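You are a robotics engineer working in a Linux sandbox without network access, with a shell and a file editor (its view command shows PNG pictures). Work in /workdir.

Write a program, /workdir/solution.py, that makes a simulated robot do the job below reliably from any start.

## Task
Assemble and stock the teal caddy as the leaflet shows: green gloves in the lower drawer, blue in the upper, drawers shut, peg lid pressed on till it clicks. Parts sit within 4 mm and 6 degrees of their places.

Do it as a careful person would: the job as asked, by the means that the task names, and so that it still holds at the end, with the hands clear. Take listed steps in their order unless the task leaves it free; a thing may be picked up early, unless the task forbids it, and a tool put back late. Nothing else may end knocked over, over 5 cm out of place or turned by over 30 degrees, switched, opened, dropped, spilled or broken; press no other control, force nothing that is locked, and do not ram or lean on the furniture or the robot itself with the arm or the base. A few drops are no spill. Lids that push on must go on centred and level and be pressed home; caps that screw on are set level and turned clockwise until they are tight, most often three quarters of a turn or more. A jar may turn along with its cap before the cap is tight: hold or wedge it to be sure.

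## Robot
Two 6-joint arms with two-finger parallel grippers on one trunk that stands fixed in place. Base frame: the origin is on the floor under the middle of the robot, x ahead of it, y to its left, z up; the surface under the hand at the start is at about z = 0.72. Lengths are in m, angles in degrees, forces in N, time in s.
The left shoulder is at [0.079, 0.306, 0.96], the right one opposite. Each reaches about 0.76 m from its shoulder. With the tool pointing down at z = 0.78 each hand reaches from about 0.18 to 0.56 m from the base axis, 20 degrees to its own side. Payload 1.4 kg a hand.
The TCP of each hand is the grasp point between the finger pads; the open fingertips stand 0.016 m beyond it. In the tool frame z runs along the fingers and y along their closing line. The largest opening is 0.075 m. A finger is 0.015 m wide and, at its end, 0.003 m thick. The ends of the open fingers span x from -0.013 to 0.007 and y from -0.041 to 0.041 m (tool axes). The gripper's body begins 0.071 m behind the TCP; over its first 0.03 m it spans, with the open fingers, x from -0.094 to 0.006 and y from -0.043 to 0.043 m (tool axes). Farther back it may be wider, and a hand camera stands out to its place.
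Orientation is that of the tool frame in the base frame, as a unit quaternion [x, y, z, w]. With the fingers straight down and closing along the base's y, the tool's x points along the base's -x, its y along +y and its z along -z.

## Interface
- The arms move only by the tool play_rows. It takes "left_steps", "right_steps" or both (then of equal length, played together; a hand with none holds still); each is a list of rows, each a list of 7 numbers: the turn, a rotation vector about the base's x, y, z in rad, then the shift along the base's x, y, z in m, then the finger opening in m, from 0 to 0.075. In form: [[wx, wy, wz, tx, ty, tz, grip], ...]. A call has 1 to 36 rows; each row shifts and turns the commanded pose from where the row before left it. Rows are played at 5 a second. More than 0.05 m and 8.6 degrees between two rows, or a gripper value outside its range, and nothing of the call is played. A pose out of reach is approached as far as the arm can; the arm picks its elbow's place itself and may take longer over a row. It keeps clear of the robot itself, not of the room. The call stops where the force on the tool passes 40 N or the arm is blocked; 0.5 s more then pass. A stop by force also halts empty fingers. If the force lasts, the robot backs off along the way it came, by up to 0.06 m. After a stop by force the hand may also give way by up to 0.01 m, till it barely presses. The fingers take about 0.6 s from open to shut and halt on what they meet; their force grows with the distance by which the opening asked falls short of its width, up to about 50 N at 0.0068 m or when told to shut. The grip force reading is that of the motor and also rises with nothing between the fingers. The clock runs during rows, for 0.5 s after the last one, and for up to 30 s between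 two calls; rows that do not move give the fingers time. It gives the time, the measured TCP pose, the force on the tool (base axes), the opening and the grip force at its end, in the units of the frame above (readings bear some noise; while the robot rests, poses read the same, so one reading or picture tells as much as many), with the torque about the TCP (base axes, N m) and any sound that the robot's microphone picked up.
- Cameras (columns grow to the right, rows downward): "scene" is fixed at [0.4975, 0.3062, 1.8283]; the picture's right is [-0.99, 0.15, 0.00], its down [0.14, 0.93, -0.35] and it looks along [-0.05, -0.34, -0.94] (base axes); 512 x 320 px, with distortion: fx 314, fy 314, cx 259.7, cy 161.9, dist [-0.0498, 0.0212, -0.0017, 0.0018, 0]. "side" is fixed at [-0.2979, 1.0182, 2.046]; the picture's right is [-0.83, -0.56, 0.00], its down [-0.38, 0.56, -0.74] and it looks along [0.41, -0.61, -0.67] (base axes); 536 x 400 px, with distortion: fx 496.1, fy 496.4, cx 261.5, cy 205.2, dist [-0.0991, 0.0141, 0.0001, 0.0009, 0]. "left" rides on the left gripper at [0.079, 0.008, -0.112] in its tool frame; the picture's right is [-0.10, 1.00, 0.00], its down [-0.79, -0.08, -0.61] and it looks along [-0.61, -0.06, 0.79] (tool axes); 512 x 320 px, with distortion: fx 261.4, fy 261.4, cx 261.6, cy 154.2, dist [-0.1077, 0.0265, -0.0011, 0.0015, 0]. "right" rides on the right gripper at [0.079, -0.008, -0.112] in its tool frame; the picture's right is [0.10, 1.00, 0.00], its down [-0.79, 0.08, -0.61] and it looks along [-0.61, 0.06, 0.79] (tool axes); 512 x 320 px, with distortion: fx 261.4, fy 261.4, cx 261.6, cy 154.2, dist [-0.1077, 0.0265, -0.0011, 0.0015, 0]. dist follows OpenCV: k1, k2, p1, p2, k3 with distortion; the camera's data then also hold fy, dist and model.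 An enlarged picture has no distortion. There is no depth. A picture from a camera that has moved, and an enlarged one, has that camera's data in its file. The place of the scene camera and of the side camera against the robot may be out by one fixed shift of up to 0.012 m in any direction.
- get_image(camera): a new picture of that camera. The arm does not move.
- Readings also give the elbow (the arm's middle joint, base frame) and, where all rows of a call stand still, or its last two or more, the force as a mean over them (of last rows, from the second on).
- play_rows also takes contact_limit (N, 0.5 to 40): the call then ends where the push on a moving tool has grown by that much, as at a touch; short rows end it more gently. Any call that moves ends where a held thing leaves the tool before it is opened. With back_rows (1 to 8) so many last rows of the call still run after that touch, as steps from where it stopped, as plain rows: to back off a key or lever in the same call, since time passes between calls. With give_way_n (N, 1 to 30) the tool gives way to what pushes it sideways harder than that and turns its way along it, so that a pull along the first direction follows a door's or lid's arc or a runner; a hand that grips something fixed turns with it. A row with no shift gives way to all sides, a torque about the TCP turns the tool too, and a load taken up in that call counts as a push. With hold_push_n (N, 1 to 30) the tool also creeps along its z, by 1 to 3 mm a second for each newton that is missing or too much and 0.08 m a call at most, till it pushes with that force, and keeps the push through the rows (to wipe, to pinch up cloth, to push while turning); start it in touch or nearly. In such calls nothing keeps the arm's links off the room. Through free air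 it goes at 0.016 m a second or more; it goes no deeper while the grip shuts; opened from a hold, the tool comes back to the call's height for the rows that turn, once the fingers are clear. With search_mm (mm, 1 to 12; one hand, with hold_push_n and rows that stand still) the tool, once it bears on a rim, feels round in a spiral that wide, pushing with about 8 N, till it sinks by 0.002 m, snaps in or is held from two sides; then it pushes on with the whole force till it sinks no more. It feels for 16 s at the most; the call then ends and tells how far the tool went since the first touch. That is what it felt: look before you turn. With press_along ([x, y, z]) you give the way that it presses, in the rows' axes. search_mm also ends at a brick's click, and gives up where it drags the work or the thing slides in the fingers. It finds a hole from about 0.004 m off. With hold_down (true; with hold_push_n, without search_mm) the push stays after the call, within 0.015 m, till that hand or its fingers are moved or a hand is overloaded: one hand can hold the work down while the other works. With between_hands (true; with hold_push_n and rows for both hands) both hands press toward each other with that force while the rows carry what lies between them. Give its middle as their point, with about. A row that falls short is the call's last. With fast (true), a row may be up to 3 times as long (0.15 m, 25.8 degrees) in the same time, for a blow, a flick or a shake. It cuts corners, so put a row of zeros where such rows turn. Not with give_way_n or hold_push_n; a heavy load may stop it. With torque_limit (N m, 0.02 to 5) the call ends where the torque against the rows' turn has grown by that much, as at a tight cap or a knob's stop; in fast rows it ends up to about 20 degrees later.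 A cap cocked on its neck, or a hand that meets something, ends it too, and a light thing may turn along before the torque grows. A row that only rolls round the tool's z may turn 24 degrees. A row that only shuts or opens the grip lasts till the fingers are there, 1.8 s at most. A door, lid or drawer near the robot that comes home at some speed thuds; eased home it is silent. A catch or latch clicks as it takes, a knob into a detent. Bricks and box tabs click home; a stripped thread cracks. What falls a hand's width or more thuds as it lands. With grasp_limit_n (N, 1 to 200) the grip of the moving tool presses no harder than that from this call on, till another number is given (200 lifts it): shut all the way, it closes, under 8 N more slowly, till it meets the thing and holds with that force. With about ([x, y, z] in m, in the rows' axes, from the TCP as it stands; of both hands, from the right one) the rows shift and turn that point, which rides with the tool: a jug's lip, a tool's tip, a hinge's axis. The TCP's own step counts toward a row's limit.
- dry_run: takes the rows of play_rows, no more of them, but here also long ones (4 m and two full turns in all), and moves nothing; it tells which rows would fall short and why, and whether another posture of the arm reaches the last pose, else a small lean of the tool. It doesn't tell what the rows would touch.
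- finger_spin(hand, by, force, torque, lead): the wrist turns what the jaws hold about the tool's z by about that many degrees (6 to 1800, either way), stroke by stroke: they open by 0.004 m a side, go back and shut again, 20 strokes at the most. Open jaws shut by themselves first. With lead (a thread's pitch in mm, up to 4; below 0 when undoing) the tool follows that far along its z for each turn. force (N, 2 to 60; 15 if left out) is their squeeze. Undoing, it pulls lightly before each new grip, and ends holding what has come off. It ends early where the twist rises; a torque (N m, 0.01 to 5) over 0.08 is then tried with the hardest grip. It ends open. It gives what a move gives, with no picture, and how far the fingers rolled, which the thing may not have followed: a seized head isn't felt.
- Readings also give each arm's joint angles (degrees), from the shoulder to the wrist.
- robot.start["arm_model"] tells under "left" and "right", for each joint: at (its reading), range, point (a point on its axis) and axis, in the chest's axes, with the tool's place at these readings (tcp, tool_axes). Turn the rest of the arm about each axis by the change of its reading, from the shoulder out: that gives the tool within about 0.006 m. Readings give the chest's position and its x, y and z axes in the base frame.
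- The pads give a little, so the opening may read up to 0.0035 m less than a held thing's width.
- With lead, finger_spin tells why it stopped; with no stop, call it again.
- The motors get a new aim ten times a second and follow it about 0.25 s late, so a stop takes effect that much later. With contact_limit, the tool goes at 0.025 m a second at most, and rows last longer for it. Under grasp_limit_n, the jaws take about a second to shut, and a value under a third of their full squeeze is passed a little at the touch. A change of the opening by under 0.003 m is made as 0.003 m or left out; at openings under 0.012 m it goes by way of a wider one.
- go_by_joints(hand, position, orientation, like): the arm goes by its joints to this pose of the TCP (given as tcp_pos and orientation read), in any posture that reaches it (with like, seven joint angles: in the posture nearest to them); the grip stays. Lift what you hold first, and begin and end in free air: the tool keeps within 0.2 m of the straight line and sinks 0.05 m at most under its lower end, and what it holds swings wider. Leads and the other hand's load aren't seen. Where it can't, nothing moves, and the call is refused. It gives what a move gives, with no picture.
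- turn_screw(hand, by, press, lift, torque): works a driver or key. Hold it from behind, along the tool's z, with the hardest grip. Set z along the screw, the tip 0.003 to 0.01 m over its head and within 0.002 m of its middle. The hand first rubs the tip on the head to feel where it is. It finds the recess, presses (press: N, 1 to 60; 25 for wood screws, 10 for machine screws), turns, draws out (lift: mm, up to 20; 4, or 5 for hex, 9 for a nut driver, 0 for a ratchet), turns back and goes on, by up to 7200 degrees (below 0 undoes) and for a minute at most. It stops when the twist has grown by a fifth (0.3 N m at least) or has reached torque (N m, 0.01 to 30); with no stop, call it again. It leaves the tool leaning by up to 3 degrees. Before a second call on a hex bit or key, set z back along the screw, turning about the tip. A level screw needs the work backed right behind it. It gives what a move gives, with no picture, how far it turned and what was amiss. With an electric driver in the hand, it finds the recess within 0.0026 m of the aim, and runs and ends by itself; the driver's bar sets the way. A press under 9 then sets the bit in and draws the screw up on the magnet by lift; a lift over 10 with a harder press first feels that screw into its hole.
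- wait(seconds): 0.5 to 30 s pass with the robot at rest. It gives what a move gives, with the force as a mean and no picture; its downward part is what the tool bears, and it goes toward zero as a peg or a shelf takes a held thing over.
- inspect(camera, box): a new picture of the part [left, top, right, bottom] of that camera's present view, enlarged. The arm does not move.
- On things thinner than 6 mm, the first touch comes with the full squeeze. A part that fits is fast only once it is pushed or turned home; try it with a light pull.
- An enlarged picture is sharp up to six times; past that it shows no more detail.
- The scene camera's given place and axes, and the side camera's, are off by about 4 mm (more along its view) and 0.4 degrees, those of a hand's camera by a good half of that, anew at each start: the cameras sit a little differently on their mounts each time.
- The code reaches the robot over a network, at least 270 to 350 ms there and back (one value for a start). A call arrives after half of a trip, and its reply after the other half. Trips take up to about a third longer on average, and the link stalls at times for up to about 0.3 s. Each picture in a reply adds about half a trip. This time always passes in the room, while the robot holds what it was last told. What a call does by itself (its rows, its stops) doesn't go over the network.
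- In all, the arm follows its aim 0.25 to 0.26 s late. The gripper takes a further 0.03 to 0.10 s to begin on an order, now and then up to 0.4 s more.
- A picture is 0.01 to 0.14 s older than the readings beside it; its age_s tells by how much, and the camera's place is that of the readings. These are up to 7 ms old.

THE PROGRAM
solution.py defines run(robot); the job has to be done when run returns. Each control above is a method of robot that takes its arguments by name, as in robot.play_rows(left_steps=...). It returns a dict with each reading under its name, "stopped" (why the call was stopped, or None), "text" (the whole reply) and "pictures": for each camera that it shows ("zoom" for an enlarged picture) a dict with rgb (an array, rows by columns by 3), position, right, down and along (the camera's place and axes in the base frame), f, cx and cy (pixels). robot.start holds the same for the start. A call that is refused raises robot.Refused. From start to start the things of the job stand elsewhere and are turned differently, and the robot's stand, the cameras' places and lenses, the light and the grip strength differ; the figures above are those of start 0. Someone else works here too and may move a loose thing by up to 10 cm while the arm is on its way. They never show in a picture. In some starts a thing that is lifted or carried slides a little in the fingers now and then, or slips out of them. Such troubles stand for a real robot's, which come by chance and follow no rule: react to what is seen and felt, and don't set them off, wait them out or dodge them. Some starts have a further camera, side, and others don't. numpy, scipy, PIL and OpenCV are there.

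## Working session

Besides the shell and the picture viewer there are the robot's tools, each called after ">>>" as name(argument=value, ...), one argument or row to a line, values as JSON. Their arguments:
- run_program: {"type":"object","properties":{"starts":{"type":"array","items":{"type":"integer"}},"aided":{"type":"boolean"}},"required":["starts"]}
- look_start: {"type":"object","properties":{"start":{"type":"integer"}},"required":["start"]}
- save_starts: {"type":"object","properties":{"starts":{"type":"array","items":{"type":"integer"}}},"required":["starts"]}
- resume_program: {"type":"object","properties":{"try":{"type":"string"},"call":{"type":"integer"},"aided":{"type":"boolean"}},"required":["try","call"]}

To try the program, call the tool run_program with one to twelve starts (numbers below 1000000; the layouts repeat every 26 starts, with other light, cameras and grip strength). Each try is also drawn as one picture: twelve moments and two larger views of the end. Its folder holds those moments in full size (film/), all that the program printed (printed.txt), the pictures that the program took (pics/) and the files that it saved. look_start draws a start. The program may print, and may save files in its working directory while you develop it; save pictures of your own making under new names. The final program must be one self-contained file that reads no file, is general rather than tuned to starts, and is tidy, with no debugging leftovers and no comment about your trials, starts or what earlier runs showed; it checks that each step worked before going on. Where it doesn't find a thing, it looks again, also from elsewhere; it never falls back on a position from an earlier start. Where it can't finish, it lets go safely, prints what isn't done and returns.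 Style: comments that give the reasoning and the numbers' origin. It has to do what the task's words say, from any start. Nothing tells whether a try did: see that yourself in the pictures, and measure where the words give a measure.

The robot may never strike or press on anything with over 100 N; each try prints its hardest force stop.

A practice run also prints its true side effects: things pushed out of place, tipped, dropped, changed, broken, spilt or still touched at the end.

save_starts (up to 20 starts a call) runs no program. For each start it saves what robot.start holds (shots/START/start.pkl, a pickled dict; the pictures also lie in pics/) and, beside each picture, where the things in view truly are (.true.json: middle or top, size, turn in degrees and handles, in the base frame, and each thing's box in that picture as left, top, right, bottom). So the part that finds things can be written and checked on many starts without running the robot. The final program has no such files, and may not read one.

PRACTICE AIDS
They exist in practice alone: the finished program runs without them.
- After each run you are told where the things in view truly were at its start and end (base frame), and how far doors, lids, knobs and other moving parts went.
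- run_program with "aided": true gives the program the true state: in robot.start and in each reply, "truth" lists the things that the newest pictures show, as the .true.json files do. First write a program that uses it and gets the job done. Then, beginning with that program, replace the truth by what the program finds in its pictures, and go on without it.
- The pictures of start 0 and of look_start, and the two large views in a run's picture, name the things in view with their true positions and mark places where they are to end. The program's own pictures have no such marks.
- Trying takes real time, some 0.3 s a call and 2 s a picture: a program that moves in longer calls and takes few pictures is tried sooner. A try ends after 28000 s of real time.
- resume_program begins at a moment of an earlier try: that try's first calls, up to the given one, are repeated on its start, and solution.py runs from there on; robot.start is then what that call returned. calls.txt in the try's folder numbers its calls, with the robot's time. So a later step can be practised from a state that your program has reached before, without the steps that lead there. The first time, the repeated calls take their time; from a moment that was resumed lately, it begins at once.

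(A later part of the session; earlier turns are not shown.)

>>> run_program(
  starts=[266,279,283,290,217,214,272,280,284,240],
  aided=true,
)

```text
start 266: the program ran to its end; ended at 1275 s after 688 calls; force stops 0; side effects: none; picture: runs/048_start266/film.png
truly, at the start (base frame, m): long divider middle [0.67, -0.31, 0.753], turned 0.0 degrees; short divider middle [0.505, -0.17, 0.747], turned -90.0 degrees; short divider middle [0.505, -0.212, 0.747], turned -90.0 degrees; short divider middle [0.505, -0.254, 0.747], turned -90.0 degrees; white drawer middle [0.665, 0.22, 0.746], turned -90.0 degrees; white drawer middle [0.665, 0.093, 0.746], turned -90.0 degrees; green glove bundle middle [0.48, 0.225, 0.734], turned -90.0 degrees; blue glove bundle middle [0.48, 0.13, 0.734], turned -90.0 degrees; plaster tape roll middle [0.455, 0.05, 0.736], turned -90.0 degrees; pink lotion bottle middle [0.53, -0.435, 0.78], turned -90.0 degrees; red dressing carton middle [0.53, -0.355, 0.764], turned -90.0 degrees; brown antiseptic bottle middle [0.445, -0.305, 0.763], turned -90.0 degrees; yellow cotton bud tub middle [0.445, -0.37, 0.764], turned -90.0 degrees; purple gauze roll middle [0.445, -0.44, 0.761], turned -90.0 degrees; peg lid middle [0.675, -0.41, 0.746], turned -90.0 degrees
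truly, at the end (base frame, m): long divider middle [0.672, -0.157, 0.757], turned 99.0 degrees; short divider middle [0.507, -0.146, 0.734], turned 91.0 degrees; short divider middle [0.505, -0.212, 0.747], turned -90.0 degrees; short divider middle [0.505, -0.254, 0.747], turned -90.0 degrees; white drawer middle [0.665, 0.22, 0.746], turned -90.0 degrees; white drawer middle [0.665, 0.093, 0.746], turned -90.0 degrees; green glove bundle middle [0.48, 0.225, 0.734], turned -90.0 degrees; blue glove bundle middle [0.48, 0.13, 0.734], turned -90.0 degrees; plaster tape roll middle [0.455, 0.05, 0.736], turned -90.0 degrees; pink lotion bottle middle [0.53, -0.435, 0.78], turned -90.0 degrees; red dressing carton middle [0.53, -0.355, 0.764], turned -90.0 degrees; brown antiseptic bottle middle [0.445, -0.305, 0.763], turned -90.0 degrees; yellow cotton bud tub middle [0.445, -0.37, 0.764], turned -90.0 degrees; purple gauze roll middle [0.445, -0.44, 0.761], turned -90.0 degrees; peg lid middle [0.675, -0.41, 0.746], turned -90.0 degrees
Attempt 1 at the back divider: the divider does not go into its slots.
Attempt 2 at the back divider: the divider does not go into its slots.
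Attempt 3 at the back divider: neither arm can slide the caddy.
Attempt 4 at the back divider: neither arm can slide the caddy.
Attempt 5 at the back divider: neither arm can slide the caddy.
Attempt 6 at the back divider: neither arm can slide the caddy.
[682] TROUBLE the back divider could not be fitted

start 279: the program ran to its end; ended at 692 s after 388 calls; force stops 0; side effects: none; picture: runs/048_start279/film.png
truly, at the start (base frame, m): long divider middle [0.67, -0.31, 0.753], turned 0.0 degrees; short divider middle [0.505, -0.17, 0.747], turned -90.0 degrees; short divider middle [0.505, -0.212, 0.747], turned -90.0 degrees; short divider middle [0.505, -0.254, 0.747], turned -90.0 degrees; white drawer middle [0.665, 0.22, 0.746], turned -90.0 degrees; white drawer middle [0.665, 0.093, 0.746], turned -90.0 degrees; green glove bundle middle [0.48, 0.225, 0.734], turned -90.0 degrees; blue glove bundle middle [0.48, 0.13, 0.734], turned -90.0 degrees; plaster tape roll middle [0.455, 0.05, 0.736], turned -90.0 degrees; pink lotion bottle middle [0.53, -0.435, 0.78], turned -90.0 degrees; red dressing carton middle [0.53, -0.355, 0.764], turned -90.0 degrees; brown antiseptic bottle middle [0.445, -0.305, 0.763], turned -90.0 degrees; yellow cotton bud tub middle [0.445, -0.37, 0.764], turned -90.0 degrees; purple gauze roll middle [0.445, -0.44, 0.761], turned -90.0 degrees; peg lid middle [0.675, -0.41, 0.746], turned -90.0 degrees
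truly, at the end (base frame, m): long divider middle [0.631, -0.155, 0.757], turned 92.0 degrees; short divider middle [0.505, -0.17, 0.747], turned -90.0 degrees; short divider middle [0.667, -0.154, 0.751], turned -88.0 degrees; short divider middle [0.505, -0.254, 0.747], turned -90.0 degrees; white drawer middle [0.665, 0.22, 0.746], turned -90.0 degrees; white drawer middle [0.665, 0.093, 0.746], turned -90.0 degrees; green glove bundle middle [0.48, 0.225, 0.734], turned -90.0 degrees; blue glove bundle middle [0.48, 0.13, 0.734], turned -90.0 degrees; plaster tape roll middle [0.455, 0.05, 0.736], turned -90.0 degrees; pink lotion bottle middle [0.53, -0.435, 0.78], turned -90.0 degrees; red dressing carton middle [0.53, -0.355, 0.764], turned -90.0 degrees; brown antiseptic bottle middle [0.445, -0.305, 0.763], turned -90.0 degrees; yellow cotton bud tub middle [0.445, -0.37, 0.764], turned -90.0 degrees; purple gauze roll middle [0.445, -0.44, 0.761], turned -90.0 degrees; peg lid middle [0.626, -0.027, 0.847], turned -88.0 degrees

start 283: the program ran to its end; ended at 769 s after 412 calls; force stops 0; side effects: none; picture: runs/048_start283/film.png
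truly, at the start (base frame, m): long divider middle [0.67, -0.21, 0.753], turned 0.0 degrees; short divider middle [0.505, -0.07, 0.747], turned -90.0 degrees; short divider middle [0.505, -0.112, 0.747], turned -90.0 degrees; short divider middle [0.505, -0.154, 0.747], turned -90.0 degrees; white drawer middle [0.665, 0.32, 0.746], turned -90.0 degrees; white drawer middle [0.665, 0.193, 0.746], turned -90.0 degrees; green glove bundle middle [0.48, 0.325, 0.734], turned -90.0 degrees; blue glove bundle middle [0.48, 0.23, 0.734], turned -90.0 degrees; plaster tape roll middle [0.455, 0.15, 0.736], turned -90.0 degrees; pink lotion bottle middle [0.53, -0.335, 0.78], turned -90.0 degrees; red dressing carton middle [0.53, -0.255, 0.764], turned -90.0 degrees; brown antiseptic bottle middle [0.445, -0.205, 0.763], turned -90.0 degrees; yellow cotton bud tub middle [0.445, -0.27, 0.764], turned -90.0 degrees; purple gauze roll middle [0.445, -0.34, 0.761], turned -90.0 degrees; peg lid middle [0.675, -0.31, 0.746], turned -90.0 degrees; grey parts tray middle [0.58, -0.005, 0.729], turned -90.0 degrees
truly, at the end (base frame, m): long divider middle [0.632, -0.08, 0.757], turned 88.0 degrees; short divider middle [0.501, -0.07, 0.747], turned -90.0 degrees; short divider middle [0.67, -0.081, 0.751], turned -92.0 degrees; short divider middle [0.491, -0.154, 0.747], turned -90.0 degrees; white drawer middle [0.665, 0.32, 0.746], turned -90.0 degrees; white drawer middle [0.665, 0.193, 0.746], turned -90.0 degrees; green glove bundle middle [0.48, 0.325, 0.734], turned -90.0 degrees; blue glove bundle middle [0.48, 0.23, 0.734], turned -90.0 degrees; plaster tape roll middle [0.455, 0.15, 0.736], turned -90.0 degrees; pink lotion bottle middle [0.53, -0.335, 0.78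], turned -90.0 degrees; red dressing carton middle [0.53, -0.255, 0.764], turned -90.0 degrees; brown antiseptic bottle middle [0.445, -0.205, 0.763], turned -90.0 degrees; yellow cotton bud tub middle [0.445, -0.27, 0.764], turned -90.0 degrees; purple gauze roll middle [0.445, -0.34, 0.761], turned -90.0 degrees; peg lid middle [0.637, 0.048, 0.847], turned -92.0 degrees

start 290: the program ran to its end; ended at 704 s after 377 calls; force stops 0; side effects: none; picture: runs/048_start290/film.png
truly, at the start (base frame, m): long divider middle [0.62, -0.26, 0.753], turned 0.0 degrees; short divider middle [0.455, -0.12, 0.747], turned -90.0 degrees; short divider middle [0.455, -0.162, 0.747], turned -90.0 degrees; short divider middle [0.455, -0.204, 0.747], turned -90.0 degrees; white drawer middle [0.615, 0.27, 0.746], turned -90.0 degrees; white drawer middle [0.615, 0.143, 0.746], turned -90.0 degrees; green glove bundle middle [0.43, 0.275, 0.734], turned -90.0 degrees; blue glove bundle middle [0.43, 0.18, 0.734], turned -90.0 degrees; plaster tape roll middle [0.405, 0.1, 0.736], turned -90.0 degrees; pink lotion bottle middle [0.48, -0.385, 0.78], turned -90.0 degrees; red dressing carton middle [0.48, -0.305, 0.764], turned -90.0 degrees; brown antiseptic bottle middle [0.395, -0.255, 0.763], turned -90.0 degrees; yellow cotton bud tub middle [0.395, -0.32, 0.764], turned -90.0 degrees; purple gauze roll middle [0.395, -0.39, 0.761], turned -90.0 degrees; peg lid middle [0.625, -0.36, 0.746], turned -90.0 degrees; grey parts tray middle [0.53, -0.055, 0.729], turned -90.0 degrees
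truly, at the end (base frame, m): long divider middle [0.587, -0.107, 0.757], turned 89.0 degrees; short divider middle [0.455, -0.12, 0.747], turned -90.0 degrees; short divider middle [0.455, -0.162, 0.747], turned -90.0 degrees; short divider middle [0.624, -0.108, 0.751], turned -91.0 degrees; white drawer middle [0.615, 0.27, 0.746], turned -90.0 degrees; white drawer middle [0.615, 0.143, 0.746], turned -90.0 degrees; green glove bundle middle [0.43, 0.275, 0.734], turned -90.0 degrees; blue glove bundle middle [0.43, 0.18, 0.734], turned -90.0 degrees; plaster tape roll middle [0.405, 0.1, 0.736], turned -90.0 degrees; pink lotion bottle middle [0.48, -0.385, 0.78], turned -90.0 degrees; red dressing carton middle [0.48, -0.305, 0.764], turned -90.0 degrees; brown antiseptic bottle middle [0.395, -0.255, 0.763], turned -90.0 degrees; yellow cotton bud tub middle [0.395, -0.32, 0.764], turned -90.0 degrees; purple gauze roll middle [0.395, -0.39, 0.761], turned -90.0 degrees; peg lid middle [0.588, 0.021, 0.847], turned -91.0 degrees

start 217: the program ran to its end; ended at 613 s after 303 calls; force stops 0; side effects: none; picture: runs/048_start217/film.png
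truly, at the start (base frame, m): long divider middle [0.62, -0.21, 0.753], turned 0.0 degrees; short divider middle [0.455, -0.07, 0.747], turned -90.0 degrees; short divider middle [0.455, -0.112, 0.747], turned -90.0 degrees; short divider middle [0.455, -0.154, 0.747], turned -90.0 degrees; white drawer middle [0.615, 0.32, 0.746], turned -90.0 degrees; white drawer middle [0.615, 0.193, 0.746], turned -90.0 degrees; green glove bundle middle [0.43, 0.325, 0.734], turned -90.0 degrees; blue glove bundle middle [0.43, 0.23, 0.734], turned -90.0 degrees; plaster tape roll middle [0.405, 0.15, 0.736], turned -90.0 degrees; pink lotion bottle middle [0.48, -0.335, 0.78], turned -90.0 degrees; red dressing carton middle [0.48, -0.255, 0.764], turned -90.0 degrees; brown antiseptic bottle middle [0.395, -0.205, 0.763], turned -90.0 degrees; yellow cotton bud tub middle [0.395, -0.27, 0.764], turned -90.0 degrees; purple gauze roll middle [0.395, -0.34, 0.761], turned -90.0 degrees; peg lid middle [0.625, -0.31, 0.746], turned -90.0 degrees; grey parts tray middle [0.53, -0.005, 0.729], turned -90.0 degrees
truly, at the end (base frame, m): long divider middle [0.584, -0.065, 0.757], turned 90.0 degrees; short divider middle [0.455, -0.07, 0.747], turned -90.0 degrees; short divider middle [0.622, -0.064, 0.751], turned -89.0 degrees; short divider middle [0.455, -0.154, 0.747], turned -90.0 degrees; white drawer middle [0.615, 0.32, 0.746], turned -90.0 degrees; white drawer middle [0.615, 0.193, 0.746], turned -90.0 degrees; green glove bundle middle [0.43, 0.325, 0.734], turned -90.0 degrees; blue glove bundle middle [0.43, 0.23, 0.734], turned -90.0 degrees; plaster tape roll middle [0.405, 0.15, 0.736], turned -90.0 degrees; pink lotion bottle middle [0.48, -0.335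, 0.78], turned -90.0 degrees; red dressing carton middle [0.48, -0.255, 0.764], turned -90.0 degrees; brown antiseptic bottle middle [0.395, -0.205, 0.763], turned -90.0 degrees; yellow cotton bud tub middle [0.395, -0.27, 0.764], turned -90.0 degrees; purple gauze roll middle [0.395, -0.34, 0.761], turned -90.0 degrees; peg lid middle [0.585, 0.064, 0.847], turned -90.0 degrees

start 214: the program ran to its end; ended at 718 s after 397 calls; force stops 0; side effects: none; picture: runs/048_start214/film.png
truly, at the start (base frame, m): long divider middle [0.67, -0.31, 0.753], turned 0.0 degrees; short divider middle [0.505, -0.17, 0.747], turned -90.0 degrees; short divider middle [0.505, -0.212, 0.747], turned -90.0 degrees; short divider middle [0.505, -0.254, 0.747], turned -90.0 degrees; white drawer middle [0.665, 0.22, 0.746], turned -90.0 degrees; white drawer middle [0.665, 0.093, 0.746], turned -90.0 degrees; green glove bundle middle [0.48, 0.225, 0.734], turned -90.0 degrees; blue glove bundle middle [0.48, 0.13, 0.734], turned -90.0 degrees; plaster tape roll middle [0.455, 0.05, 0.736], turned -90.0 degrees; pink lotion bottle middle [0.53, -0.435, 0.78], turned -90.0 degrees; red dressing carton middle [0.53, -0.355, 0.764], turned -90.0 degrees; brown antiseptic bottle middle [0.445, -0.305, 0.763], turned -90.0 degrees; yellow cotton bud tub middle [0.445, -0.37, 0.764], turned -90.0 degrees; purple gauze roll middle [0.445, -0.44, 0.761], turned -90.0 degrees; peg lid middle [0.675, -0.41, 0.746], turned -90.0 degrees; grey parts tray middle [0.58, -0.105, 0.729], turned -90.0 degrees
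truly, at the end (base frame, m): long divider middle [0.631, -0.151, 0.757], turned 92.0 degrees; short divider middle [0.667, -0.149, 0.751], turned -88.0 degrees; short divider middle [0.505, -0.212, 0.747], turned -90.0 degrees; short divider middle [0.505, -0.254, 0.747], turned -90.0 degrees; white drawer middle [0.665, 0.22, 0.746], turned -90.0 degrees; white drawer middle [0.665, 0.093, 0.746], turned -90.0 degrees; green glove bundle middle [0.48, 0.225, 0.734], turned -90.0 degrees; blue glove bundle middle [0.48, 0.13, 0.734], turned -90.0 degrees; plaster tape roll middle [0.455, 0.05, 0.736], turned -90.0 degrees; pink lotion bottle middle [0.53, -0.435, 0.78], turned -90.0 degrees; red dressing carton middle [0.53, -0.355, 0.764], turned -90.0 degrees; brown antiseptic bottle middle [0.445, -0.305, 0.763], turned -90.0 degrees; yellow cotton bud tub middle [0.445, -0.37, 0.764], turned -90.0 degrees; purple gauze roll middle [0.445, -0.44, 0.761], turned -90.0 degrees; peg lid middle [0.626, -0.022, 0.847], turned -88.0 degrees

start 272: the program ran to its end; ended at 655 s after 341 calls; force stops 0; side effects: none; picture: runs/048_start272/film.png
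truly, at the start (base frame, m): long divider middle [0.57, -0.21, 0.753], turned 0.0 degrees; short divider middle [0.405, -0.07, 0.747], turned -90.0 degrees; short divider middle [0.405, -0.112, 0.747], turned -90.0 degrees; short divider middle [0.405, -0.154, 0.747], turned -90.0 degrees; white drawer middle [0.565, 0.32, 0.746], turned -90.0 degrees; white drawer middle [0.565, 0.193, 0.746], turned -90.0 degrees; green glove bundle middle [0.38, 0.325, 0.734], turned -90.0 degrees; blue glove bundle middle [0.38, 0.23, 0.734], turned -90.0 degrees; plaster tape roll middle [0.355, 0.15, 0.736], turned -90.0 degrees; pink lotion bottle middle [0.43, -0.335, 0.78], turned -90.0 degrees; red dressing carton middle [0.43, -0.255, 0.764], turned -90.0 degrees; brown antiseptic bottle middle [0.345, -0.205, 0.763], turned -90.0 degrees; yellow cotton bud tub middle [0.345, -0.27, 0.764], turned -90.0 degrees; purple gauze roll middle [0.345, -0.34, 0.761], turned -90.0 degrees; peg lid middle [0.575, -0.31, 0.746], turned -90.0 degrees; grey parts tray middle [0.48, -0.005, 0.729], turned -90.0 degrees
truly, at the end (base frame, m): long divider middle [0.588, -0.08, 0.757], turned 89.0 degrees; short divider middle [0.625, -0.081, 0.751], turned -91.0 degrees; short divider middle [0.405, -0.112, 0.747], turned -90.0 degrees; short divider middle [0.405, -0.154, 0.747], turned -90.0 degrees; white drawer middle [0.565, 0.32, 0.746], turned -90.0 degrees; white drawer middle [0.565, 0.193, 0.746], turned -90.0 degrees; green glove bundle middle [0.38, 0.325, 0.734], turned -90.0 degrees; blue glove bundle middle [0.38, 0.23, 0.734], turned -90.0 degrees; plaster tape roll middle [0.355, 0.15, 0.736], turned -90.0 degrees; pink lotion bottle middle [0.43, -0.335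, 0.78], turned -90.0 degrees; red dressing carton middle [0.43, -0.255, 0.764], turned -90.0 degrees; brown antiseptic bottle middle [0.345, -0.205, 0.763], turned -90.0 degrees; yellow cotton bud tub middle [0.345, -0.27, 0.764], turned -90.0 degrees; purple gauze roll middle [0.345, -0.34, 0.761], turned -90.0 degrees; peg lid middle [0.59, 0.048, 0.847], turned -91.0 degrees

start 280: the program ran to its end; ended at 728 s after 370 calls; force stops 0; side effects: none; picture: runs/048_start280/film.png
truly, at the start (base frame, m): long divider middle [0.62, -0.21, 0.753], turned 0.0 degrees; short divider middle [0.455, -0.07, 0.747], turned -90.0 degrees; short divider middle [0.455, -0.112, 0.747], turned -90.0 degrees; short divider middle [0.455, -0.154, 0.747], turned -90.0 degrees; white drawer middle [0.615, 0.32, 0.746], turned -90.0 degrees; white drawer middle [0.615, 0.193, 0.746], turned -90.0 degrees; green glove bundle middle [0.43, 0.325, 0.734], turned -90.0 degrees; blue glove bundle middle [0.43, 0.23, 0.734], turned -90.0 degrees; plaster tape roll middle [0.405, 0.15, 0.736], turned -90.0 degrees; pink lotion bottle middle [0.48, -0.335, 0.78], turned -90.0 degrees; red dressing carton middle [0.48, -0.255, 0.764], turned -90.0 degrees; brown antiseptic bottle middle [0.395, -0.205, 0.763], turned -90.0 degrees; yellow cotton bud tub middle [0.395, -0.27, 0.764], turned -90.0 degrees; purple gauze roll middle [0.395, -0.34, 0.761], turned -90.0 degrees; peg lid middle [0.625, -0.31, 0.746], turned -90.0 degrees; grey parts tray middle [0.53, -0.005, 0.729], turned -90.0 degrees
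truly, at the end (base frame, m): long divider middle [0.584, -0.081, 0.757], turned 90.0 degrees; short divider middle [0.455, -0.07, 0.747], turned -90.0 degrees; short divider middle [0.621, -0.082, 0.751], turned -90.0 degrees; short divider middle [0.455, -0.154, 0.747], turned -90.0 degrees; white drawer middle [0.615, 0.32, 0.746], turned -90.0 degrees; white drawer middle [0.615, 0.193, 0.746], turned -90.0 degrees; green glove bundle middle [0.43, 0.325, 0.734], turned -90.0 degrees; blue glove bundle middle [0.43, 0.23, 0.734], turned -90.0 degrees; plaster tape roll middle [0.405, 0.15, 0.736], turned -90.0 degrees; pink lotion bottle middle [0.48, -0.335, 0.78], turned -90.0 degrees; red dressing carton middle [0.48, -0.255, 0.764], turned -90.0 degrees; brown antiseptic bottle middle [0.395, -0.205, 0.763], turned -90.0 degrees; yellow cotton bud tub middle [0.395, -0.27, 0.764], turned -90.0 degrees; purple gauze roll middle [0.395, -0.34, 0.761], turned -90.0 degrees; peg lid middle [0.584, 0.047, 0.847], turned -90.0 degrees

start 284: the program ran to its end; ended at 681 s after 383 calls; force stops 0; side effects: none; picture: runs/048_start284/film.png
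truly, at the start (base frame, m): long divider middle [0.62, -0.21, 0.753], turned 0.0 degrees; short divider middle [0.455, -0.07, 0.747], turned -90.0 degrees; short divider middle [0.455, -0.112, 0.747], turned -90.0 degrees; short divider middle [0.455, -0.154, 0.747], turned -90.0 degrees; white drawer middle [0.615, 0.32, 0.746], turned -90.0 degrees; white drawer middle [0.615, 0.193, 0.746], turned -90.0 degrees; green glove bundle middle [0.43, 0.325, 0.734], turned -90.0 degrees; blue glove bundle middle [0.43, 0.23, 0.734], turned -90.0 degrees; plaster tape roll middle [0.405, 0.15, 0.736], turned -90.0 degrees; pink lotion bottle middle [0.48, -0.335, 0.78], turned -90.0 degrees; red dressing carton middle [0.48, -0.255, 0.764], turned -90.0 degrees; brown antiseptic bottle middle [0.395, -0.205, 0.763], turned -90.0 degrees; yellow cotton bud tub middle [0.395, -0.27, 0.764], turned -90.0 degrees; purple gauze roll middle [0.395, -0.34, 0.761], turned -90.0 degrees; peg lid middle [0.625, -0.31, 0.746], turned -90.0 degrees; grey parts tray middle [0.53, -0.005, 0.729], turned -90.0 degrees
truly, at the end (base frame, m): long divider middle [0.587, -0.076, 0.757], turned 90.0 degrees; short divider middle [0.455, -0.07, 0.747], turned -90.0 degrees; short divider middle [0.624, -0.076, 0.751], turned -90.0 degrees; short divider middle [0.455, -0.154, 0.747], turned -90.0 degrees; white drawer middle [0.615, 0.32, 0.746], turned -90.0 degrees; white drawer middle [0.615, 0.193, 0.746], turned -90.0 degrees; green glove bundle middle [0.43, 0.325, 0.734], turned -90.0 degrees; blue glove bundle middle [0.43, 0.23, 0.734], turned -90.0 degrees; plaster tape roll middle [0.405, 0.15, 0.736], turned -90.0 degrees; pink lotion bottle middle [0.48, -0.335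, 0.78], turned -90.0 degrees; red dressing carton middle [0.48, -0.255, 0.764], turned -90.0 degrees; brown antiseptic bottle middle [0.395, -0.205, 0.763], turned -90.0 degrees; yellow cotton bud tub middle [0.395, -0.27, 0.764], turned -90.0 degrees; purple gauze roll middle [0.395, -0.34, 0.761], turned -90.0 degrees; peg lid middle [0.587, 0.052, 0.847], turned -90.0 degrees

start 240: the program ran to its end; ended at 811 s after 428 calls; force stops 0; side effects: none; picture: runs/048_start240/film.png
truly, at the start (base frame, m): long divider middle [0.67, -0.31, 0.753], turned 0.0 degrees; short divider middle [0.505, -0.17, 0.747], turned -90.0 degrees; short divider middle [0.505, -0.212, 0.747], turned -90.0 degrees; short divider middle [0.505, -0.254, 0.747], turned -90.0 degrees; white drawer middle [0.665, 0.22, 0.746], turned -90.0 degrees; white drawer middle [0.665, 0.093, 0.746], turned -90.0 degrees; green glove bundle middle [0.48, 0.225, 0.734], turned -90.0 degrees; blue glove bundle middle [0.48, 0.13, 0.734], turned -90.0 degrees; plaster tape roll middle [0.455, 0.05, 0.736], turned -90.0 degrees; pink lotion bottle middle [0.53, -0.435, 0.78], turned -90.0 degrees; red dressing carton middle [0.53, -0.355, 0.764], turned -90.0 degrees; brown antiseptic bottle middle [0.445, -0.305, 0.763], turned -90.0 degrees; yellow cotton bud tub middle [0.445, -0.37, 0.764], turned -90.0 degrees; purple gauze roll middle [0.445, -0.44, 0.761], turned -90.0 degrees; peg lid middle [0.675, -0.41, 0.746], turned -90.0 degrees
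truly, at the end (base frame, m): long divider middle [0.644, -0.154, 0.757], turned 92.0 degrees; short divider middle [0.505, -0.17, 0.747], turned -90.0 degrees; short divider middle [0.681, -0.152, 0.751], turned -87.0 degrees; short divider middle [0.505, -0.254, 0.747], turned -90.0 degrees; white drawer middle [0.665, 0.22, 0.746], turned -90.0 degrees; white drawer middle [0.665, 0.093, 0.746], turned -90.0 degrees; green glove bundle middle [0.48, 0.225, 0.734], turned -90.0 degrees; blue glove bundle middle [0.48, 0.13, 0.734], turned -90.0 degrees; plaster tape roll middle [0.455, 0.05, 0.736], turned -90.0 degrees; pink lotion bottle middle [0.53, -0.435, 0.78], turned -90.0 degrees; red dressing carton middle [0.53, -0.355, 0.764], turned -90.0 degrees; brown antiseptic bottle middle [0.445, -0.305, 0.763], turned -90.0 degrees; yellow cotton bud tub middle [0.445, -0.37, 0.764], turned -90.0 degrees; purple gauze roll middle [0.445, -0.44, 0.761], turned -90.0 degrees; peg lid middle [0.639, -0.025, 0.847], turned -87.0 degrees
```

```bash
cd /workdir && cp final_047.py solution.py && for d in runs/048_*; do echo == $d; grep -E "trial|TROUBLE|plan the back" $d/log.txt | sed -E 's/  +/ /g; s/\[ /[/g; s/ \]/]/g; s/([0-9]\.[0-9])[0-9]/\1/g; s/ hand .*//' | cut -c1-170; done
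```

```text
== runs/048_start214
[98] plan the back divider right 0.0 turn 0.0 last 0.0 at [-5. 0. 42.] azimuth 0 tilt 40
[126] trial B True 3 [-41.7 -1. 59.6 26.7 -1.0 51.7] [-35.8 -0.9 13.5 33.1 -0.8 11.4]
[147] trial C True 3 [-41.0 -0.5 59.7 27.3 -0.6 50.6] [-35.5 0.0 14.1 33.3 -0.8 12.1]
[159] trial B True 3 [-41.8 0.2 61.9 26.7 0.5 54.4] [-35.6 -1.1 16.5 33.3 -0.7 14.8]
[180] trial C True 3 [-42.5 0.1 60.0 25.8 0.3 50.4] [-35.6 -0.9 14.7 33.3 -0.7 13.1]
[192] trial B True 3 [-41.1 -0.4 61.8 27.4 -0.1 54.7] [-35.1 -0.7 18.9 33.8 -0.6 17.4]
[213] trial C True 3 [-41.0 -1.1 59.8 27.3 -1.1 50.2] [-35.6 -0.7 15.3 33.3 -0.4 14.0]
[225] trial B True 3 [-40.3 -0.1 63.2 28.2 -0.3 56.1] [-35.5 -1.0 20.1 33.4 -0.6 18.7]
[237] trial C True 3 [-41.2 -0.2 62.7 27.1 -0.1 53.7] [-35.6 -0.6 16.9 33.3 -0.7 15.3]
[289] lidtrial P 1 [[-0.0, -0.3, 2.4]] [-1.3 -0.7] [([634, -101, 776], -89.0, 0)]
[309] lidtrial Q 1 [[-0.4, 1.1, 1.8]] [-0.4 -0.2] [([633, -100, 776], -88.0, 0)]
[329] lidtrial P 1 [[-0.6, -1.1, 2.0]] [-1.3 -0.7] [([632, -100, 776], -88.0, 0)]
[349] lidtrial Q 1 [[-0.5, 0.3, 1.3]] [-0.4 -0.2] [([631, -100, 776], -88.0, 0)]
[369] lidtrial P 1 [[-0.5, -0.7, 1.2]] [-1.3 -0.7] [([631, -99, 776], -88.0, 0)]
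[392] lidtrial Q 2 [[0.8, 0.9, 5.3], [-0.2, -1.2, 1.9]] [-0.9 -0.8] [([630, -99, 776], -88.0, 0)]
[393] lidtrial end snap
== runs/048_start217
[77] plan the back divider right 0.0 turn 0.0 last 0.0 at [5. 0. 42.] azimuth 0 tilt 40
[96] trial B True 3 [-40.7 0.6 62.0 27.9 1.0 55.3] [-34.3 -0.4 21.1 34.6 -0.7 19.7]
[111] trial C True 3 [-40.5 0.2 63.4 27.7 0.6 54.2] [-34.7 -0.3 21.2 34.2 -0.7 19.8]
[123] trial B True 3 [-40.4 0.3 63.3 28.2 -0.0 56.5] [-34.8 -0.6 23. 34.1 -0.7 21.3]
[138] trial C True 3 [-39.8 0.6 62.6 28.5 0.4 53.4] [-34.6 -0.5 22.6 34.3 -0.7 20.7]
[150] trial B True 3 [-38.9 0.9 63.9 29.6 0.9 56.8] [-35.4 -0.6 22.0 33.5 -0.8 20.6]
[162] trial C True 3 [-39.7 -0.4 62.4 28.7 -0.4 53.9] [-34.5 -0.4 21.8 34.4 -0.7 20.0]
[177] trial B True 3 [-39.7 0.3 61.9 28.8 0.2 54.7] [-34.9 -0.8 22.0 34.0 -0.8 20.1]
[189] trial C True 3 [-39.8 -0.2 62.8 28.6 0. 54.4] [-34.6 -0.5 23.3 34.2 -0.7 21.2]
[216] lidtrial P 1 [[-0.1, -0.6, 2.0]] [-0.9 -1.1] [([584, -16, 776], -89.0, 0)]
[242] lidtrial Q 3 [[0.8, 0.3, 3.5], [0.5, 0.8, 3.5], [-0.4, -0.5, 2.4]] [-1.1 -1.0] [([584, -15, 776], -90.0, 0)]
[256] lidtrial P 1 [[0.0, -0.7, 1.6]] [-0.9 -1.1] [([584, -15, 776], -90.0, 0)]
[273] lidtrial Q 3 [[2.7, 0.6, 5.3], [0.0, 3.8, 5.2], [0.2, -0.9, 1.9]] [-1.9 -3.0] [([584, -15, 776], -90.0, 0)]
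[284] lidtrial P 1 [[0.0, -0.7, 1.6]] [-0.9 -1.1] [([584, -15, 776], -90.0, 0)]
[298] lidtrial Q 2 [[0.9, 1.7, 4.5], [0.1, -0.2, 1.7]] [-0.9 -1.4] [([585, -14, 776], -90.0, 0)]
[299] lidtrial end snap
== runs/048_start240
[94] plan the back divider right 0.0 turn 0.0 last 0.0 at [-5. 0. 42.] azimuth 0 tilt 40
[119] trial B True 3 [-39.8 0.7 63.0 28.7 0.7 55.6] [-35.0 -0.7 19.7 33.9 -0.8 18.0]
[134] trial C False 3 [-41.4 -0.0 62.3 26.9 -0.2 53.2] [-17.1 4.4 54.3 51.6 2.6 59.9]
[155] trial B False 3 [-40.1 -0.8 65.3 28.4 -0.8 57.7] [-22.5 2.1 53.6 46.1 -0.9 59.0]
[176] trial C True 3 [-55.5 -6.0 61.5 13. -6.1 53.3] [-35.5 0.2 26.7 33.3 -0.2 23.3]
[197] trial B False 3 [-46.8 -0.5 66.0 21.9 -0.5 60.6] [-13.8 3.3 55.7 54.8 1.9 61.3]
[218] trial C True 3 [-59.1 -3.0 61.8 9.3 -3. 53.5] [-35.6 -0.4 24.2 33.3 -0.2 22.2]
[239] trial B True 3 [-49.3 -1.7 65.8 19.3 -1.5 59.3] [-34.2 -1.0 29.3 34.7 -0.9 28.2]
[263] trial C True 6 [-57.9 -3.4 61.8 10.5 -3.5 53.5] [-35.4 -0.3 23.7 33.5 -0.2 23.2]
[323] lidtrial P 1 [[-0.2, 0.2, 2.0]] [-1.3 -0.7] [([640, -104, 776], -88.0, 0)]
[346] lidtrial Q 2 [[5.0, 2.3, 4.0], [-0.5, -0.1, 2.5]] [-3.4 -1.6] [([640, -104, 776], -88.0, 0)]
[360] lidtrial P 1 [[-0.5, -0.0, 1.8]] [-1.3 -0.7] [([640, -103, 776], -88.0, 0)]
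[371] lidtrial Q 1 [[-0.7, -1.0, 2.0]] [-0.4 -0.2] [([641, -102, 776], -88.0, 0)]
[400] lidtrial P 5 [[1.5, 1.7, 5.9], [3.3, 2.7, 5.2], [-1.6, 1.0, 4.1], [-1.8, 1.1, 4.1], [4.1, -2.7, 8.9]] [-2.2 -4.6] [([641, -102, 776], -88.0, 0)]
[423] lidtrial Q 4 [[0.4, 1.9, 4.5], [0.2, 1.8, 4.5], [-0.3, 0.7, 3.6], [-0.4, 0.1, 2.3]] [-0.6 -2.8] [([642, -102, 776], -88.0, 0)]
[424] lidtrial end snap
== runs/048_start266
[102] plan the back divider right 0.0 turn 0.0 last 0.0 at [-5. 0. 42.] azimuth 0 tilt 40
[124] trial B False 3 [-39.9 -0.1 63.2 28.7 -0.1 56.2] [-12.6 4.6 55.3 56.1 3.7 60.1]
[145] trial C False 3 [-50.2 -2.5 61.2 18.1 -2.8 52.0] [-7.1 2.4 53.8 61.6 2. 59.0]
[166] trial B True 3 [-44.7 -1.0 61.9 23.8 -0.6 54.0] [-34.2 0.2 27.7 34.7 -0.6 26.5]
[187] trial C True 3 [-51.5 -1.8 61.1 16.8 -1.2 51.9] [-33.8 0.0 29.4 35.1 -0.2 28.5]
[211] trial B True 6 [-44.7 -2.1 61.2 23.9 -1.9 53.9] [-33.6 0.5 29.0 35.3 0.6 28.9]
[232] trial C True 3 [-51.9 -3.8 61.2 16.4 -3.7 52.2] [-35.0 -1.0 22.9 33.9 -0.6 21.6]
[253] trial B True 3 [-45.0 -1.8 60.0 23.5 -1.8 52.6] [-33.8 -0.6 29.3 35.1 -0.9 28.7]
[274] trial C True 3 [-48.4 -2.0 60.6 20.0 -2.3 52.4] [-34.0 -0.6 28.9 34.9 -0.6 27.8]
[344] TROUBLE the divider does not go into its slots
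[353] plan the back divider right 0.0 turn 0.0 last 0.0 at [-3.4 0.0 42.4] azimuth -1 tilt 40
[383] trial B False 12 [-42.2 -1.3 72.1 26.5 -1.4 66.5] [-33.4 0.4 34.1 35.5 0.6 34.0]
[404] trial C False 3 [-50.9 -3.3 66.6 17.5 -3.7 58.9] [-15.2 3.3 55.7 53.6 3.6 59.6]
[425] trial B True 3 [-44.5 -1.7 72.6 24.2 -1.7 66.9] [-34.1 -0.3 28.2 34.8 -0.3 26.8]
[446] trial C False 3 [-52.7 -1.7 66.9 15.8 -1.3 59.2] [-9.9 6.7 56.0 58.8 6.0 60.9]
[476] trial B False 12 [-44.5 -1.8 69.6 24.2 -2.1 63.9] [-33.4 -0.8 36.0 35.5 -0.9 35.5]
[506] trial C False 12 [-55.5 -2.3 61.3 13.0 -1.9 53.4] [-33.3 0.1 35.3 35.6 -0.4 35.3]
[536] trial B False 12 [-56.2 -2.7 61.3 12.4 -2.8 54.2] [-33.5 0.4 36.6 35.4 0. 36.2]
[566] trial C False 12 [-65.0 -1.0 63.5 3.5 -0.7 55.7] [-33.5 0.2 31.1 35.4 0.2 30.7]
[659] TROUBLE the divider does not go into its slots
[667] TROUBLE neither arm can slide the caddy
[672] TROUBLE neither arm can slide the caddy
[677] TROUBLE neither arm can slide the caddy
[682] TROUBLE neither arm can slide the caddy
[682] TROUBLE the back divider could not be fitted
== runs/048_start272
[64] plan the back divider right 0.0 turn 0.0 last 0.0 at [5. 0. 42.] azimuth 0 tilt 40
[86] trial B True 3 [-37.8 -0.1 61.8 30.8 -0.2 54.7] [-34.6 -1.0 23.7 34.3 -0.6 22.7]
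[98] trial C True 3 [-38.2 -0.3 60.1 30.2 -0.4 51.6] [-34.4 -0.6 23.0 34.5 -0.6 21.6]
[119] trial B True 3 [-38.8 0.1 62.2 29.7 0.2 55.] [-33.8 -0.9 29.0 35.1 -0.7 28.2]
[137] trial C True 3 [-39.4 0.3 61.3 28.9 0.2 52.1] [-34.2 -0.8 27.4 34.7 -0.6 26.]
[149] trial B True 3 [-39.1 0.9 63.6 29.5 0.8 56.6] [-33.8 -0.6 27.3 35.1 -0.6 26.5]
[164] trial C True 3 [-37.9 0.5 59.9 30.5 0.5 51.4] [-33.8 -0.7 28.4 35.1 -0.6 27.6]
[182] trial B True 3 [-39.3 -0.5 61.9 29.1 -0.6 54.1] [-34.2 -1.1 24.9 34.7 -0.6 23.9]
[203] trial C True 3 [-36.3 1.5 64.2 32.1 1.5 55.9] [-34.5 -0.4 25.7 34.4 -0.3 24.2]
[251] lidtrial P 2 [[3.2, 0.5, 4.8], [-0.0, -0.9, 1.9]] [-2.9 -1.5] [([586, -31, 776], -90.0, 0)]
[262] lidtrial Q 1 [[-0.3, -0.5, 2.1]] [-0.3 -0.4] [([587, -30, 776], -91.0, 0)]
[288] lidtrial P 3 [[2.8, -0.7, 4.7], [2.6, -0.4, 4.8], [-0.3, -0.4, 2.3]] [-4.2 -0.5] [([587, -30, 776], -91.0, 0)]
[311] lidtrial Q 2 [[4.3, 0.9, 4.0], [-0.4, -0.6, 2.3]] [-2.9 -0.9] [([587, -30, 776], -91.0, 0)]
[322] lidtrial P 1 [[-0.1, -0.6, 2.1]] [-1.0 -1.2] [([587, -30, 777], -91.0, 0)]
[336] lidtrial Q 2 [[5.1, 0.5, 3.5], [-0.0, -0.1, 2.1]] [-3.4 -0.7] [([588, -29, 776], -91.0, 0)]
[337] lidtrial end snap
== runs/048_start279
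[97] plan the back divider right 0.0 turn 0.0 last 0.0 at [-5. 0. 42.] azimuth 0 tilt 40
[125] trial B True 3 [-40.7 -0.7 59.3 27.8 -1.0 51.8] [-35.8 -1.0 20.5 33.1 -0.8 18.3]
[146] trial C True 3 [-44.3 -4.0 60.3 24.1 -4.5 51.5] [-34.7 0.5 27.2 34.2 0.0 25.6]
[161] trial B True 3 [-39.6 -0.7 62.9 28.9 -0.6 55.7] [-34.7 -0.5 23.3 34.2 -0.8 21.8]
[182] trial C True 3 [-44.8 -1.3 61.6 23.5 -0.9 52.4] [-34.5 -0.2 25.2 34.4 -0.8 23.8]
[200] trial B True 3 [-41.9 -0.5 60.1 26.5 -0.5 52.0] [-35.1 -0.7 22.5 33.8 -0.8 20.1]
[221] trial C True 3 [-43.6 -2.7 66.9 24.8 -3.2 58.6] [-34.7 -0.9 22.8 34.2 -0.8 20.8]
[236] trial B True 3 [-39.4 -0.1 62.0 29.2 -0.2 55.0] [-34.7 -0.8 23.9 34.2 -0.7 22.3]
[257] trial C True 3 [-42.2 -0.9 66.2 26.2 -0.8 58.1] [-34.2 -0.7 27.7 34.7 -0.8 26.7]
[295] lidtrial P 1 [[0.1, -0.9, 2.2]] [-1.3 -0.7] [([634, -105, 776], -90.0, 0)]
[315] lidtrial Q 1 [[-0.0, 0.2, 1.9]] [-0.4 -0.2] [([633, -105, 776], -89.0, 0)]
[335] lidtrial P 1 [[0.3, 0.2, 3.1]] [-1.3 -0.7] [([632, -105, 776], -89.0, 0)]
[349] lidtrial Q 1 [[0.4, -0.3, 2.1]] [-0.4 -0.2] [([631, -104, 776], -89.0, 0)]
[366] lidtrial P 1 [[0.1, -0.4, 2.0]] [-1.3 -0.7] [([630, -104, 776], -88.0, 0)]
[383] lidtrial Q 2 [[0.0, 2.8, 1.8], [-0.2, 1.1, 2.1]] [-0.4 -1.9] [([629, -104, 776], -88.0, 0)]
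[384] lidtrial end snap
== runs/048_start280
[106] plan the back divider right 0.0 turn 0.0 last 0.0 at [5. 0. 42.] azimuth 0 tilt 40
[125] trial B True 3 [-40.5 0.8 62.5 28.0 1.1 55.3] [-34.7 -1.1 21.7 34.2 -0.8 20.4]
[146] trial C True 3 [-41.8 -1.0 59.6 26.4 -0.5 49.9] [-35.4 -0.7 18.1 33.5 -0.8 16.8]
[161] trial B True 3 [-39.2 -0.0 59.8 29.3 -0.0 52.8] [-34.6 -0.9 23.3 34.3 -0.7 21.7]
[179] trial C True 3 [-40.3 0.2 60.4 28.1 0.4 51.7] [-35.7 -0.6 21.1 33.2 -0.6 19.8]
[200] trial B True 3 [-38.3 0.2 64.3 30.3 0.3 57.3] [-34.6 -0.8 23.2 34.3 -0.7 21.7]
[221] trial C True 3 [-39.0 0.7 64.1 29.3 0.9 55.2] [-35.7 -0.7 20.9 33.2 -0.8 19.8]
[236] trial B True 3 [-40.3 0.4 61.9 28.2 0.5 54.5] [-34.4 -0.8 21.5 34.5 -0.9 20.5]
[251] trial C True 3 [-39.2 -0.4 60.8 29.1 -0.7 51.5] [-33.8 -0.6 26.0 35.1 -0.7 25.5]
[286] lidtrial P 4 [[1.9, 1.3, 5.2], [2.1, -2.2, 4.9], [-0.8, 2.5, 4.6], [-0.7, -1.1, 3.2]] [-2.7 -2.3] [([585, -32, 776], -90.0, 0)]
[306] lidtrial Q 4 [[4.6, 3.2, 5.2], [-1.0, 0.4, 4.5], [0.4, 1.7, 4.5], [0.0, -1.3, 1.6]] [-2.7 -3.7] [([585, -32, 776], -90.0, 0)]
[323] lidtrial P 3 [[2.8, 0.8, 5.2], [0.4, -0.6, 3.9], [0.0, -0.9, 1.9]] [-2.7 -1.5] [([585, -32, 776], -90.0, 0)]
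[337] lidtrial Q 2 [[4.0, 2.5, 5.6], [0.1, -0.1, 1.8]] [-2.6 -1.9] [([585, -31, 776], -90.0, 0)]
[348] lidtrial P 1 [[0.2, -0.9, 2.7]] [-0.8 -1.4] [([585, -31, 776], -90.0, 0)]
[365] lidtrial Q 3 [[1.9, 3.7, 5.3], [-0.8, 2.8, 4.5], [0.3, -0.4, 2.0]] [-0.9 -4.4] [([584, -31, 776], -90.0, 0)]
[366] lidtrial end snap
== runs/048_start283
[104] plan the back divider right 0.0 turn 0.0 last 0.0 at [5. 0. 42.] azimuth 0 tilt 50
[133] trial B True 3 [-60.6 -8.5 61.2 8.0 -8.7 54.9] [-35.8 -1.7 15.7 33.1 -0.8 14.9]
[154] trial C True 3 [-59.5 -9.1 61.8 8.9 -9.3 53.5] [-35.5 -1.8 13.4 33.4 -0.8 11.0]
[175] trial B True 3 [-49.8 -5.4 60.3 18.8 -5.1 52.9] [-35.1 -0.2 25.3 33.7 -0.7 24.0]
[196] trial C True 3 [-52.3 -5.6 60.8 16.1 -5.6 52.3] [-35.3 -1.2 17.8 33.5 -0.8 15.8]
[217] trial B True 3 [-45.3 -3.5 59.9 23.2 -3.6 52.7] [-34.8 -0.6 22.9 34.1 -0.6 21.4]
[238] trial C True 3 [-48.7 -4.4 62.6 19.7 -4.1 54.0] [-34.9 -0.3 24.3 34.0 -0.6 23.5]
[259] trial B True 3 [-44.7 -1.5 64.7 23.8 -1.6 57.1] [-33.4 -1.1 29.7 35.5 -1.1 29.5]
[280] trial C True 3 [-51.4 -6.6 61.0 16.8 -6.5 51.8] [-35.3 -0.8 22.8 33.6 -0.7 21.5]
[336] lidtrial P 1 [[0.2, -0.4, 1.6]] [-1.0 -1.2] [([632, -32, 776], -91.0, 0)]
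[347] lidtrial Q 1 [[-0.0, -0.7, 3.1]] [-0.3 -0.4] [([633, -31, 776], -92.0, 0)]
[358] lidtrial P 1 [[0.2, -0.3, 1.5]] [-1.0 -1.2] [([633, -30, 776], -92.0, 0)]
[384] lidtrial Q 3 [[3.4, 2.3, 5.1], [1.2, -1.0, 5.6], [0.3, -0.2, 2.3]] [-3.1 -1.2] [([634, -30, 776], -92.0, 0)]
[395] lidtrial P 1 [[0.3, -0.1, 1.0]] [-1.0 -1.2] [([634, -30, 776], -92.0, 0)]
[406] lidtrial Q 1 [[0.4, 0.7, 1.4]] [-0.3 -0.4] [([634, -29, 776], -92.0, 0)]
[407] lidtrial end snap
== runs/048_start284
[76] plan the back divider right 0.0 turn 0.0 last 0.0 at [5. 0. 42.] azimuth 0 tilt 40
[97] trial B True 3 [-40.5 0.1 62.0 28.0 0.4 54.8] [-34.6 -0.8 20.3 34.3 -0.8 18.3]
[112] trial C True 3 [-40.1 -0.1 60.6 28.2 -0.2 51.5] [-35.6 1.1 27.0 33.3 -0.8 26.5]
[124] trial B True 3 [-41.2 -0.0 60.5 27.2 -0.0 52.7] [-34.2 -0.7 21.5 34.7 -0.9 20.2]
[145] trial C True 3 [-42.0 -1.5 60.1 26.3 -1.7 51.2] [-35.3 0.1 21.4 33.6 -0.9 19.7]
[166] trial B True 3 [-38.3 -0.4 61.7 30.2 -0.4 54.8] [-34.3 -1.0 23.6 34.6 -0.8 22.4]
[187] trial C True 3 [-44.1 -2.9 60.1 24.2 -2.8 50.9] [-35.8 2.6 18.7 33.1 -0.6 18.3]
[199] trial B False 3 [-41.2 -0.6 61.3 27.3 -0.5 54.2] [-15.5 4.8 54.8 53.2 3.3 59.6]
[220] trial C True 3 [-50.2 -2.3 63.2 18.1 -2.2 54.1] [-39.7 -0.9 13.2 29.1 -0.9 10.1]
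[269] lidtrial P 2 [[5.4, 2.0, 5.1], [0.1, 1.0, 2.1]] [-4.2 -2.3] [([588, -26, 776], -90.0, 0)]
[289] lidtrial Q 2 [[3.7, 1.2, 4.8], [-0.2, -0.5, 2.1]] [-2.5 -1.1] [([589, -26, 776], -91.0, 0)]
[312] lidtrial P 3 [[0.8, -0.5, 4.0], [5.6, 0.2, 4.4], [-0.4, -0.7, 1.9]] [-4.8 -0.9] [([589, -26, 776], -91.0, 0)]
[335] lidtrial Q 2 [[3.0, 0.3, 4.1], [0.2, -0.3, 1.4]] [-2.1 -0.5] [([590, -26, 776], -91.0, 0)]
[355] lidtrial P 1 [[-0.5, -0.8, 1.3]] [-0.9 -1.1] [([590, -26, 776], -91.0, 0)]
[378] lidtrial Q 2 [[3.5, 0.3, 4.9], [-0.0, -0.1, 2.6]] [-2.4 -0.6] [([590, -26, 776], -91.0, 0)]
[379] lidtrial end snap
== runs/048_start290
[117] plan the back divider right 0.0 turn 0.0 last 0.0 at [5. 0. 42.] azimuth 0 tilt 35
[139] trial B True 3 [-39.0 -0.1 61.0 29.5 -0.2 53.8] [-35.2 -0.6 22.6 33.7 -0.7 20.8]
[160] trial C True 9 [-40.2 0.0 61.9 28.1 -0.0 52.8] [-34.7 0.5 23.3 34.2 0.1 22.0]
[175] trial B True 3 [-39.0 0.5 61.9 29.5 0.8 54.5] [-34.5 -0.5 21.8 34.4 -0.8 20.3]
[196] trial C True 3 [-40.3 -1.9 60.2 28.0 -1.4 50.9] [-33.7 -0.5 24.7 35.2 -0.8 23.8]
[217] trial B True 3 [-40.2 -0.6 59.4 28.3 -0.4 51.6] [-34.4 -0.5 22.0 34.5 -0.9 20.1]
[229] trial C True 3 [-39.7 -0.1 62.9 28.7 0.2 54.7] [-35.7 -0.5 18.4 33.2 -0.8 17.2]
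[244] trial B True 3 [-40.4 -0.6 59.7 28.1 -0.7 52.2] [-34.6 -0.8 22.0 34.3 -0.7 20.3]
[256] trial C True 3 [-40.9 -0.5 62.4 27.5 -0.5 53.8] [-35.6 -0.2 23.2 33.3 -0.9 21.2]
[293] lidtrial P 2 [[3.7, -0.3, 4.7], [0.2, -0.6, 2.5]] [-3.4 -0.5] [([586, -57, 776], -90.0, 0)]
[304] lidtrial Q 1 [[0.4, 0.1, 1.5]] [-0.4 -0.2] [([586, -57, 776], -90.0, 0)]
[315] lidtrial P 1 [[0.2, -1.2, 1.7]] [-1.2 -0.7] [([587, -57, 776], -90.0, 0)]
[341] lidtrial Q 3 [[4.0, 0.8, 4.4], [3.3, 0.1, 4.2], [-0.5, 0.1, 2.4]] [-4.7 -0.7] [([587, -57, 776], -90.0, 0)]
[352] lidtrial P 1 [[0.4, -0.4, 1.8]] [-1.2 -0.7] [([588, -57, 776], -91.0, 0)]
[372] lidtrial Q 2 [[2.4, -0.0, 5.0], [-0.2, -0.6, 2.2]] [-1.8 -0.2] [([588, -57, 776], -91.0, 0)]
[373] lidtrial end snap
```

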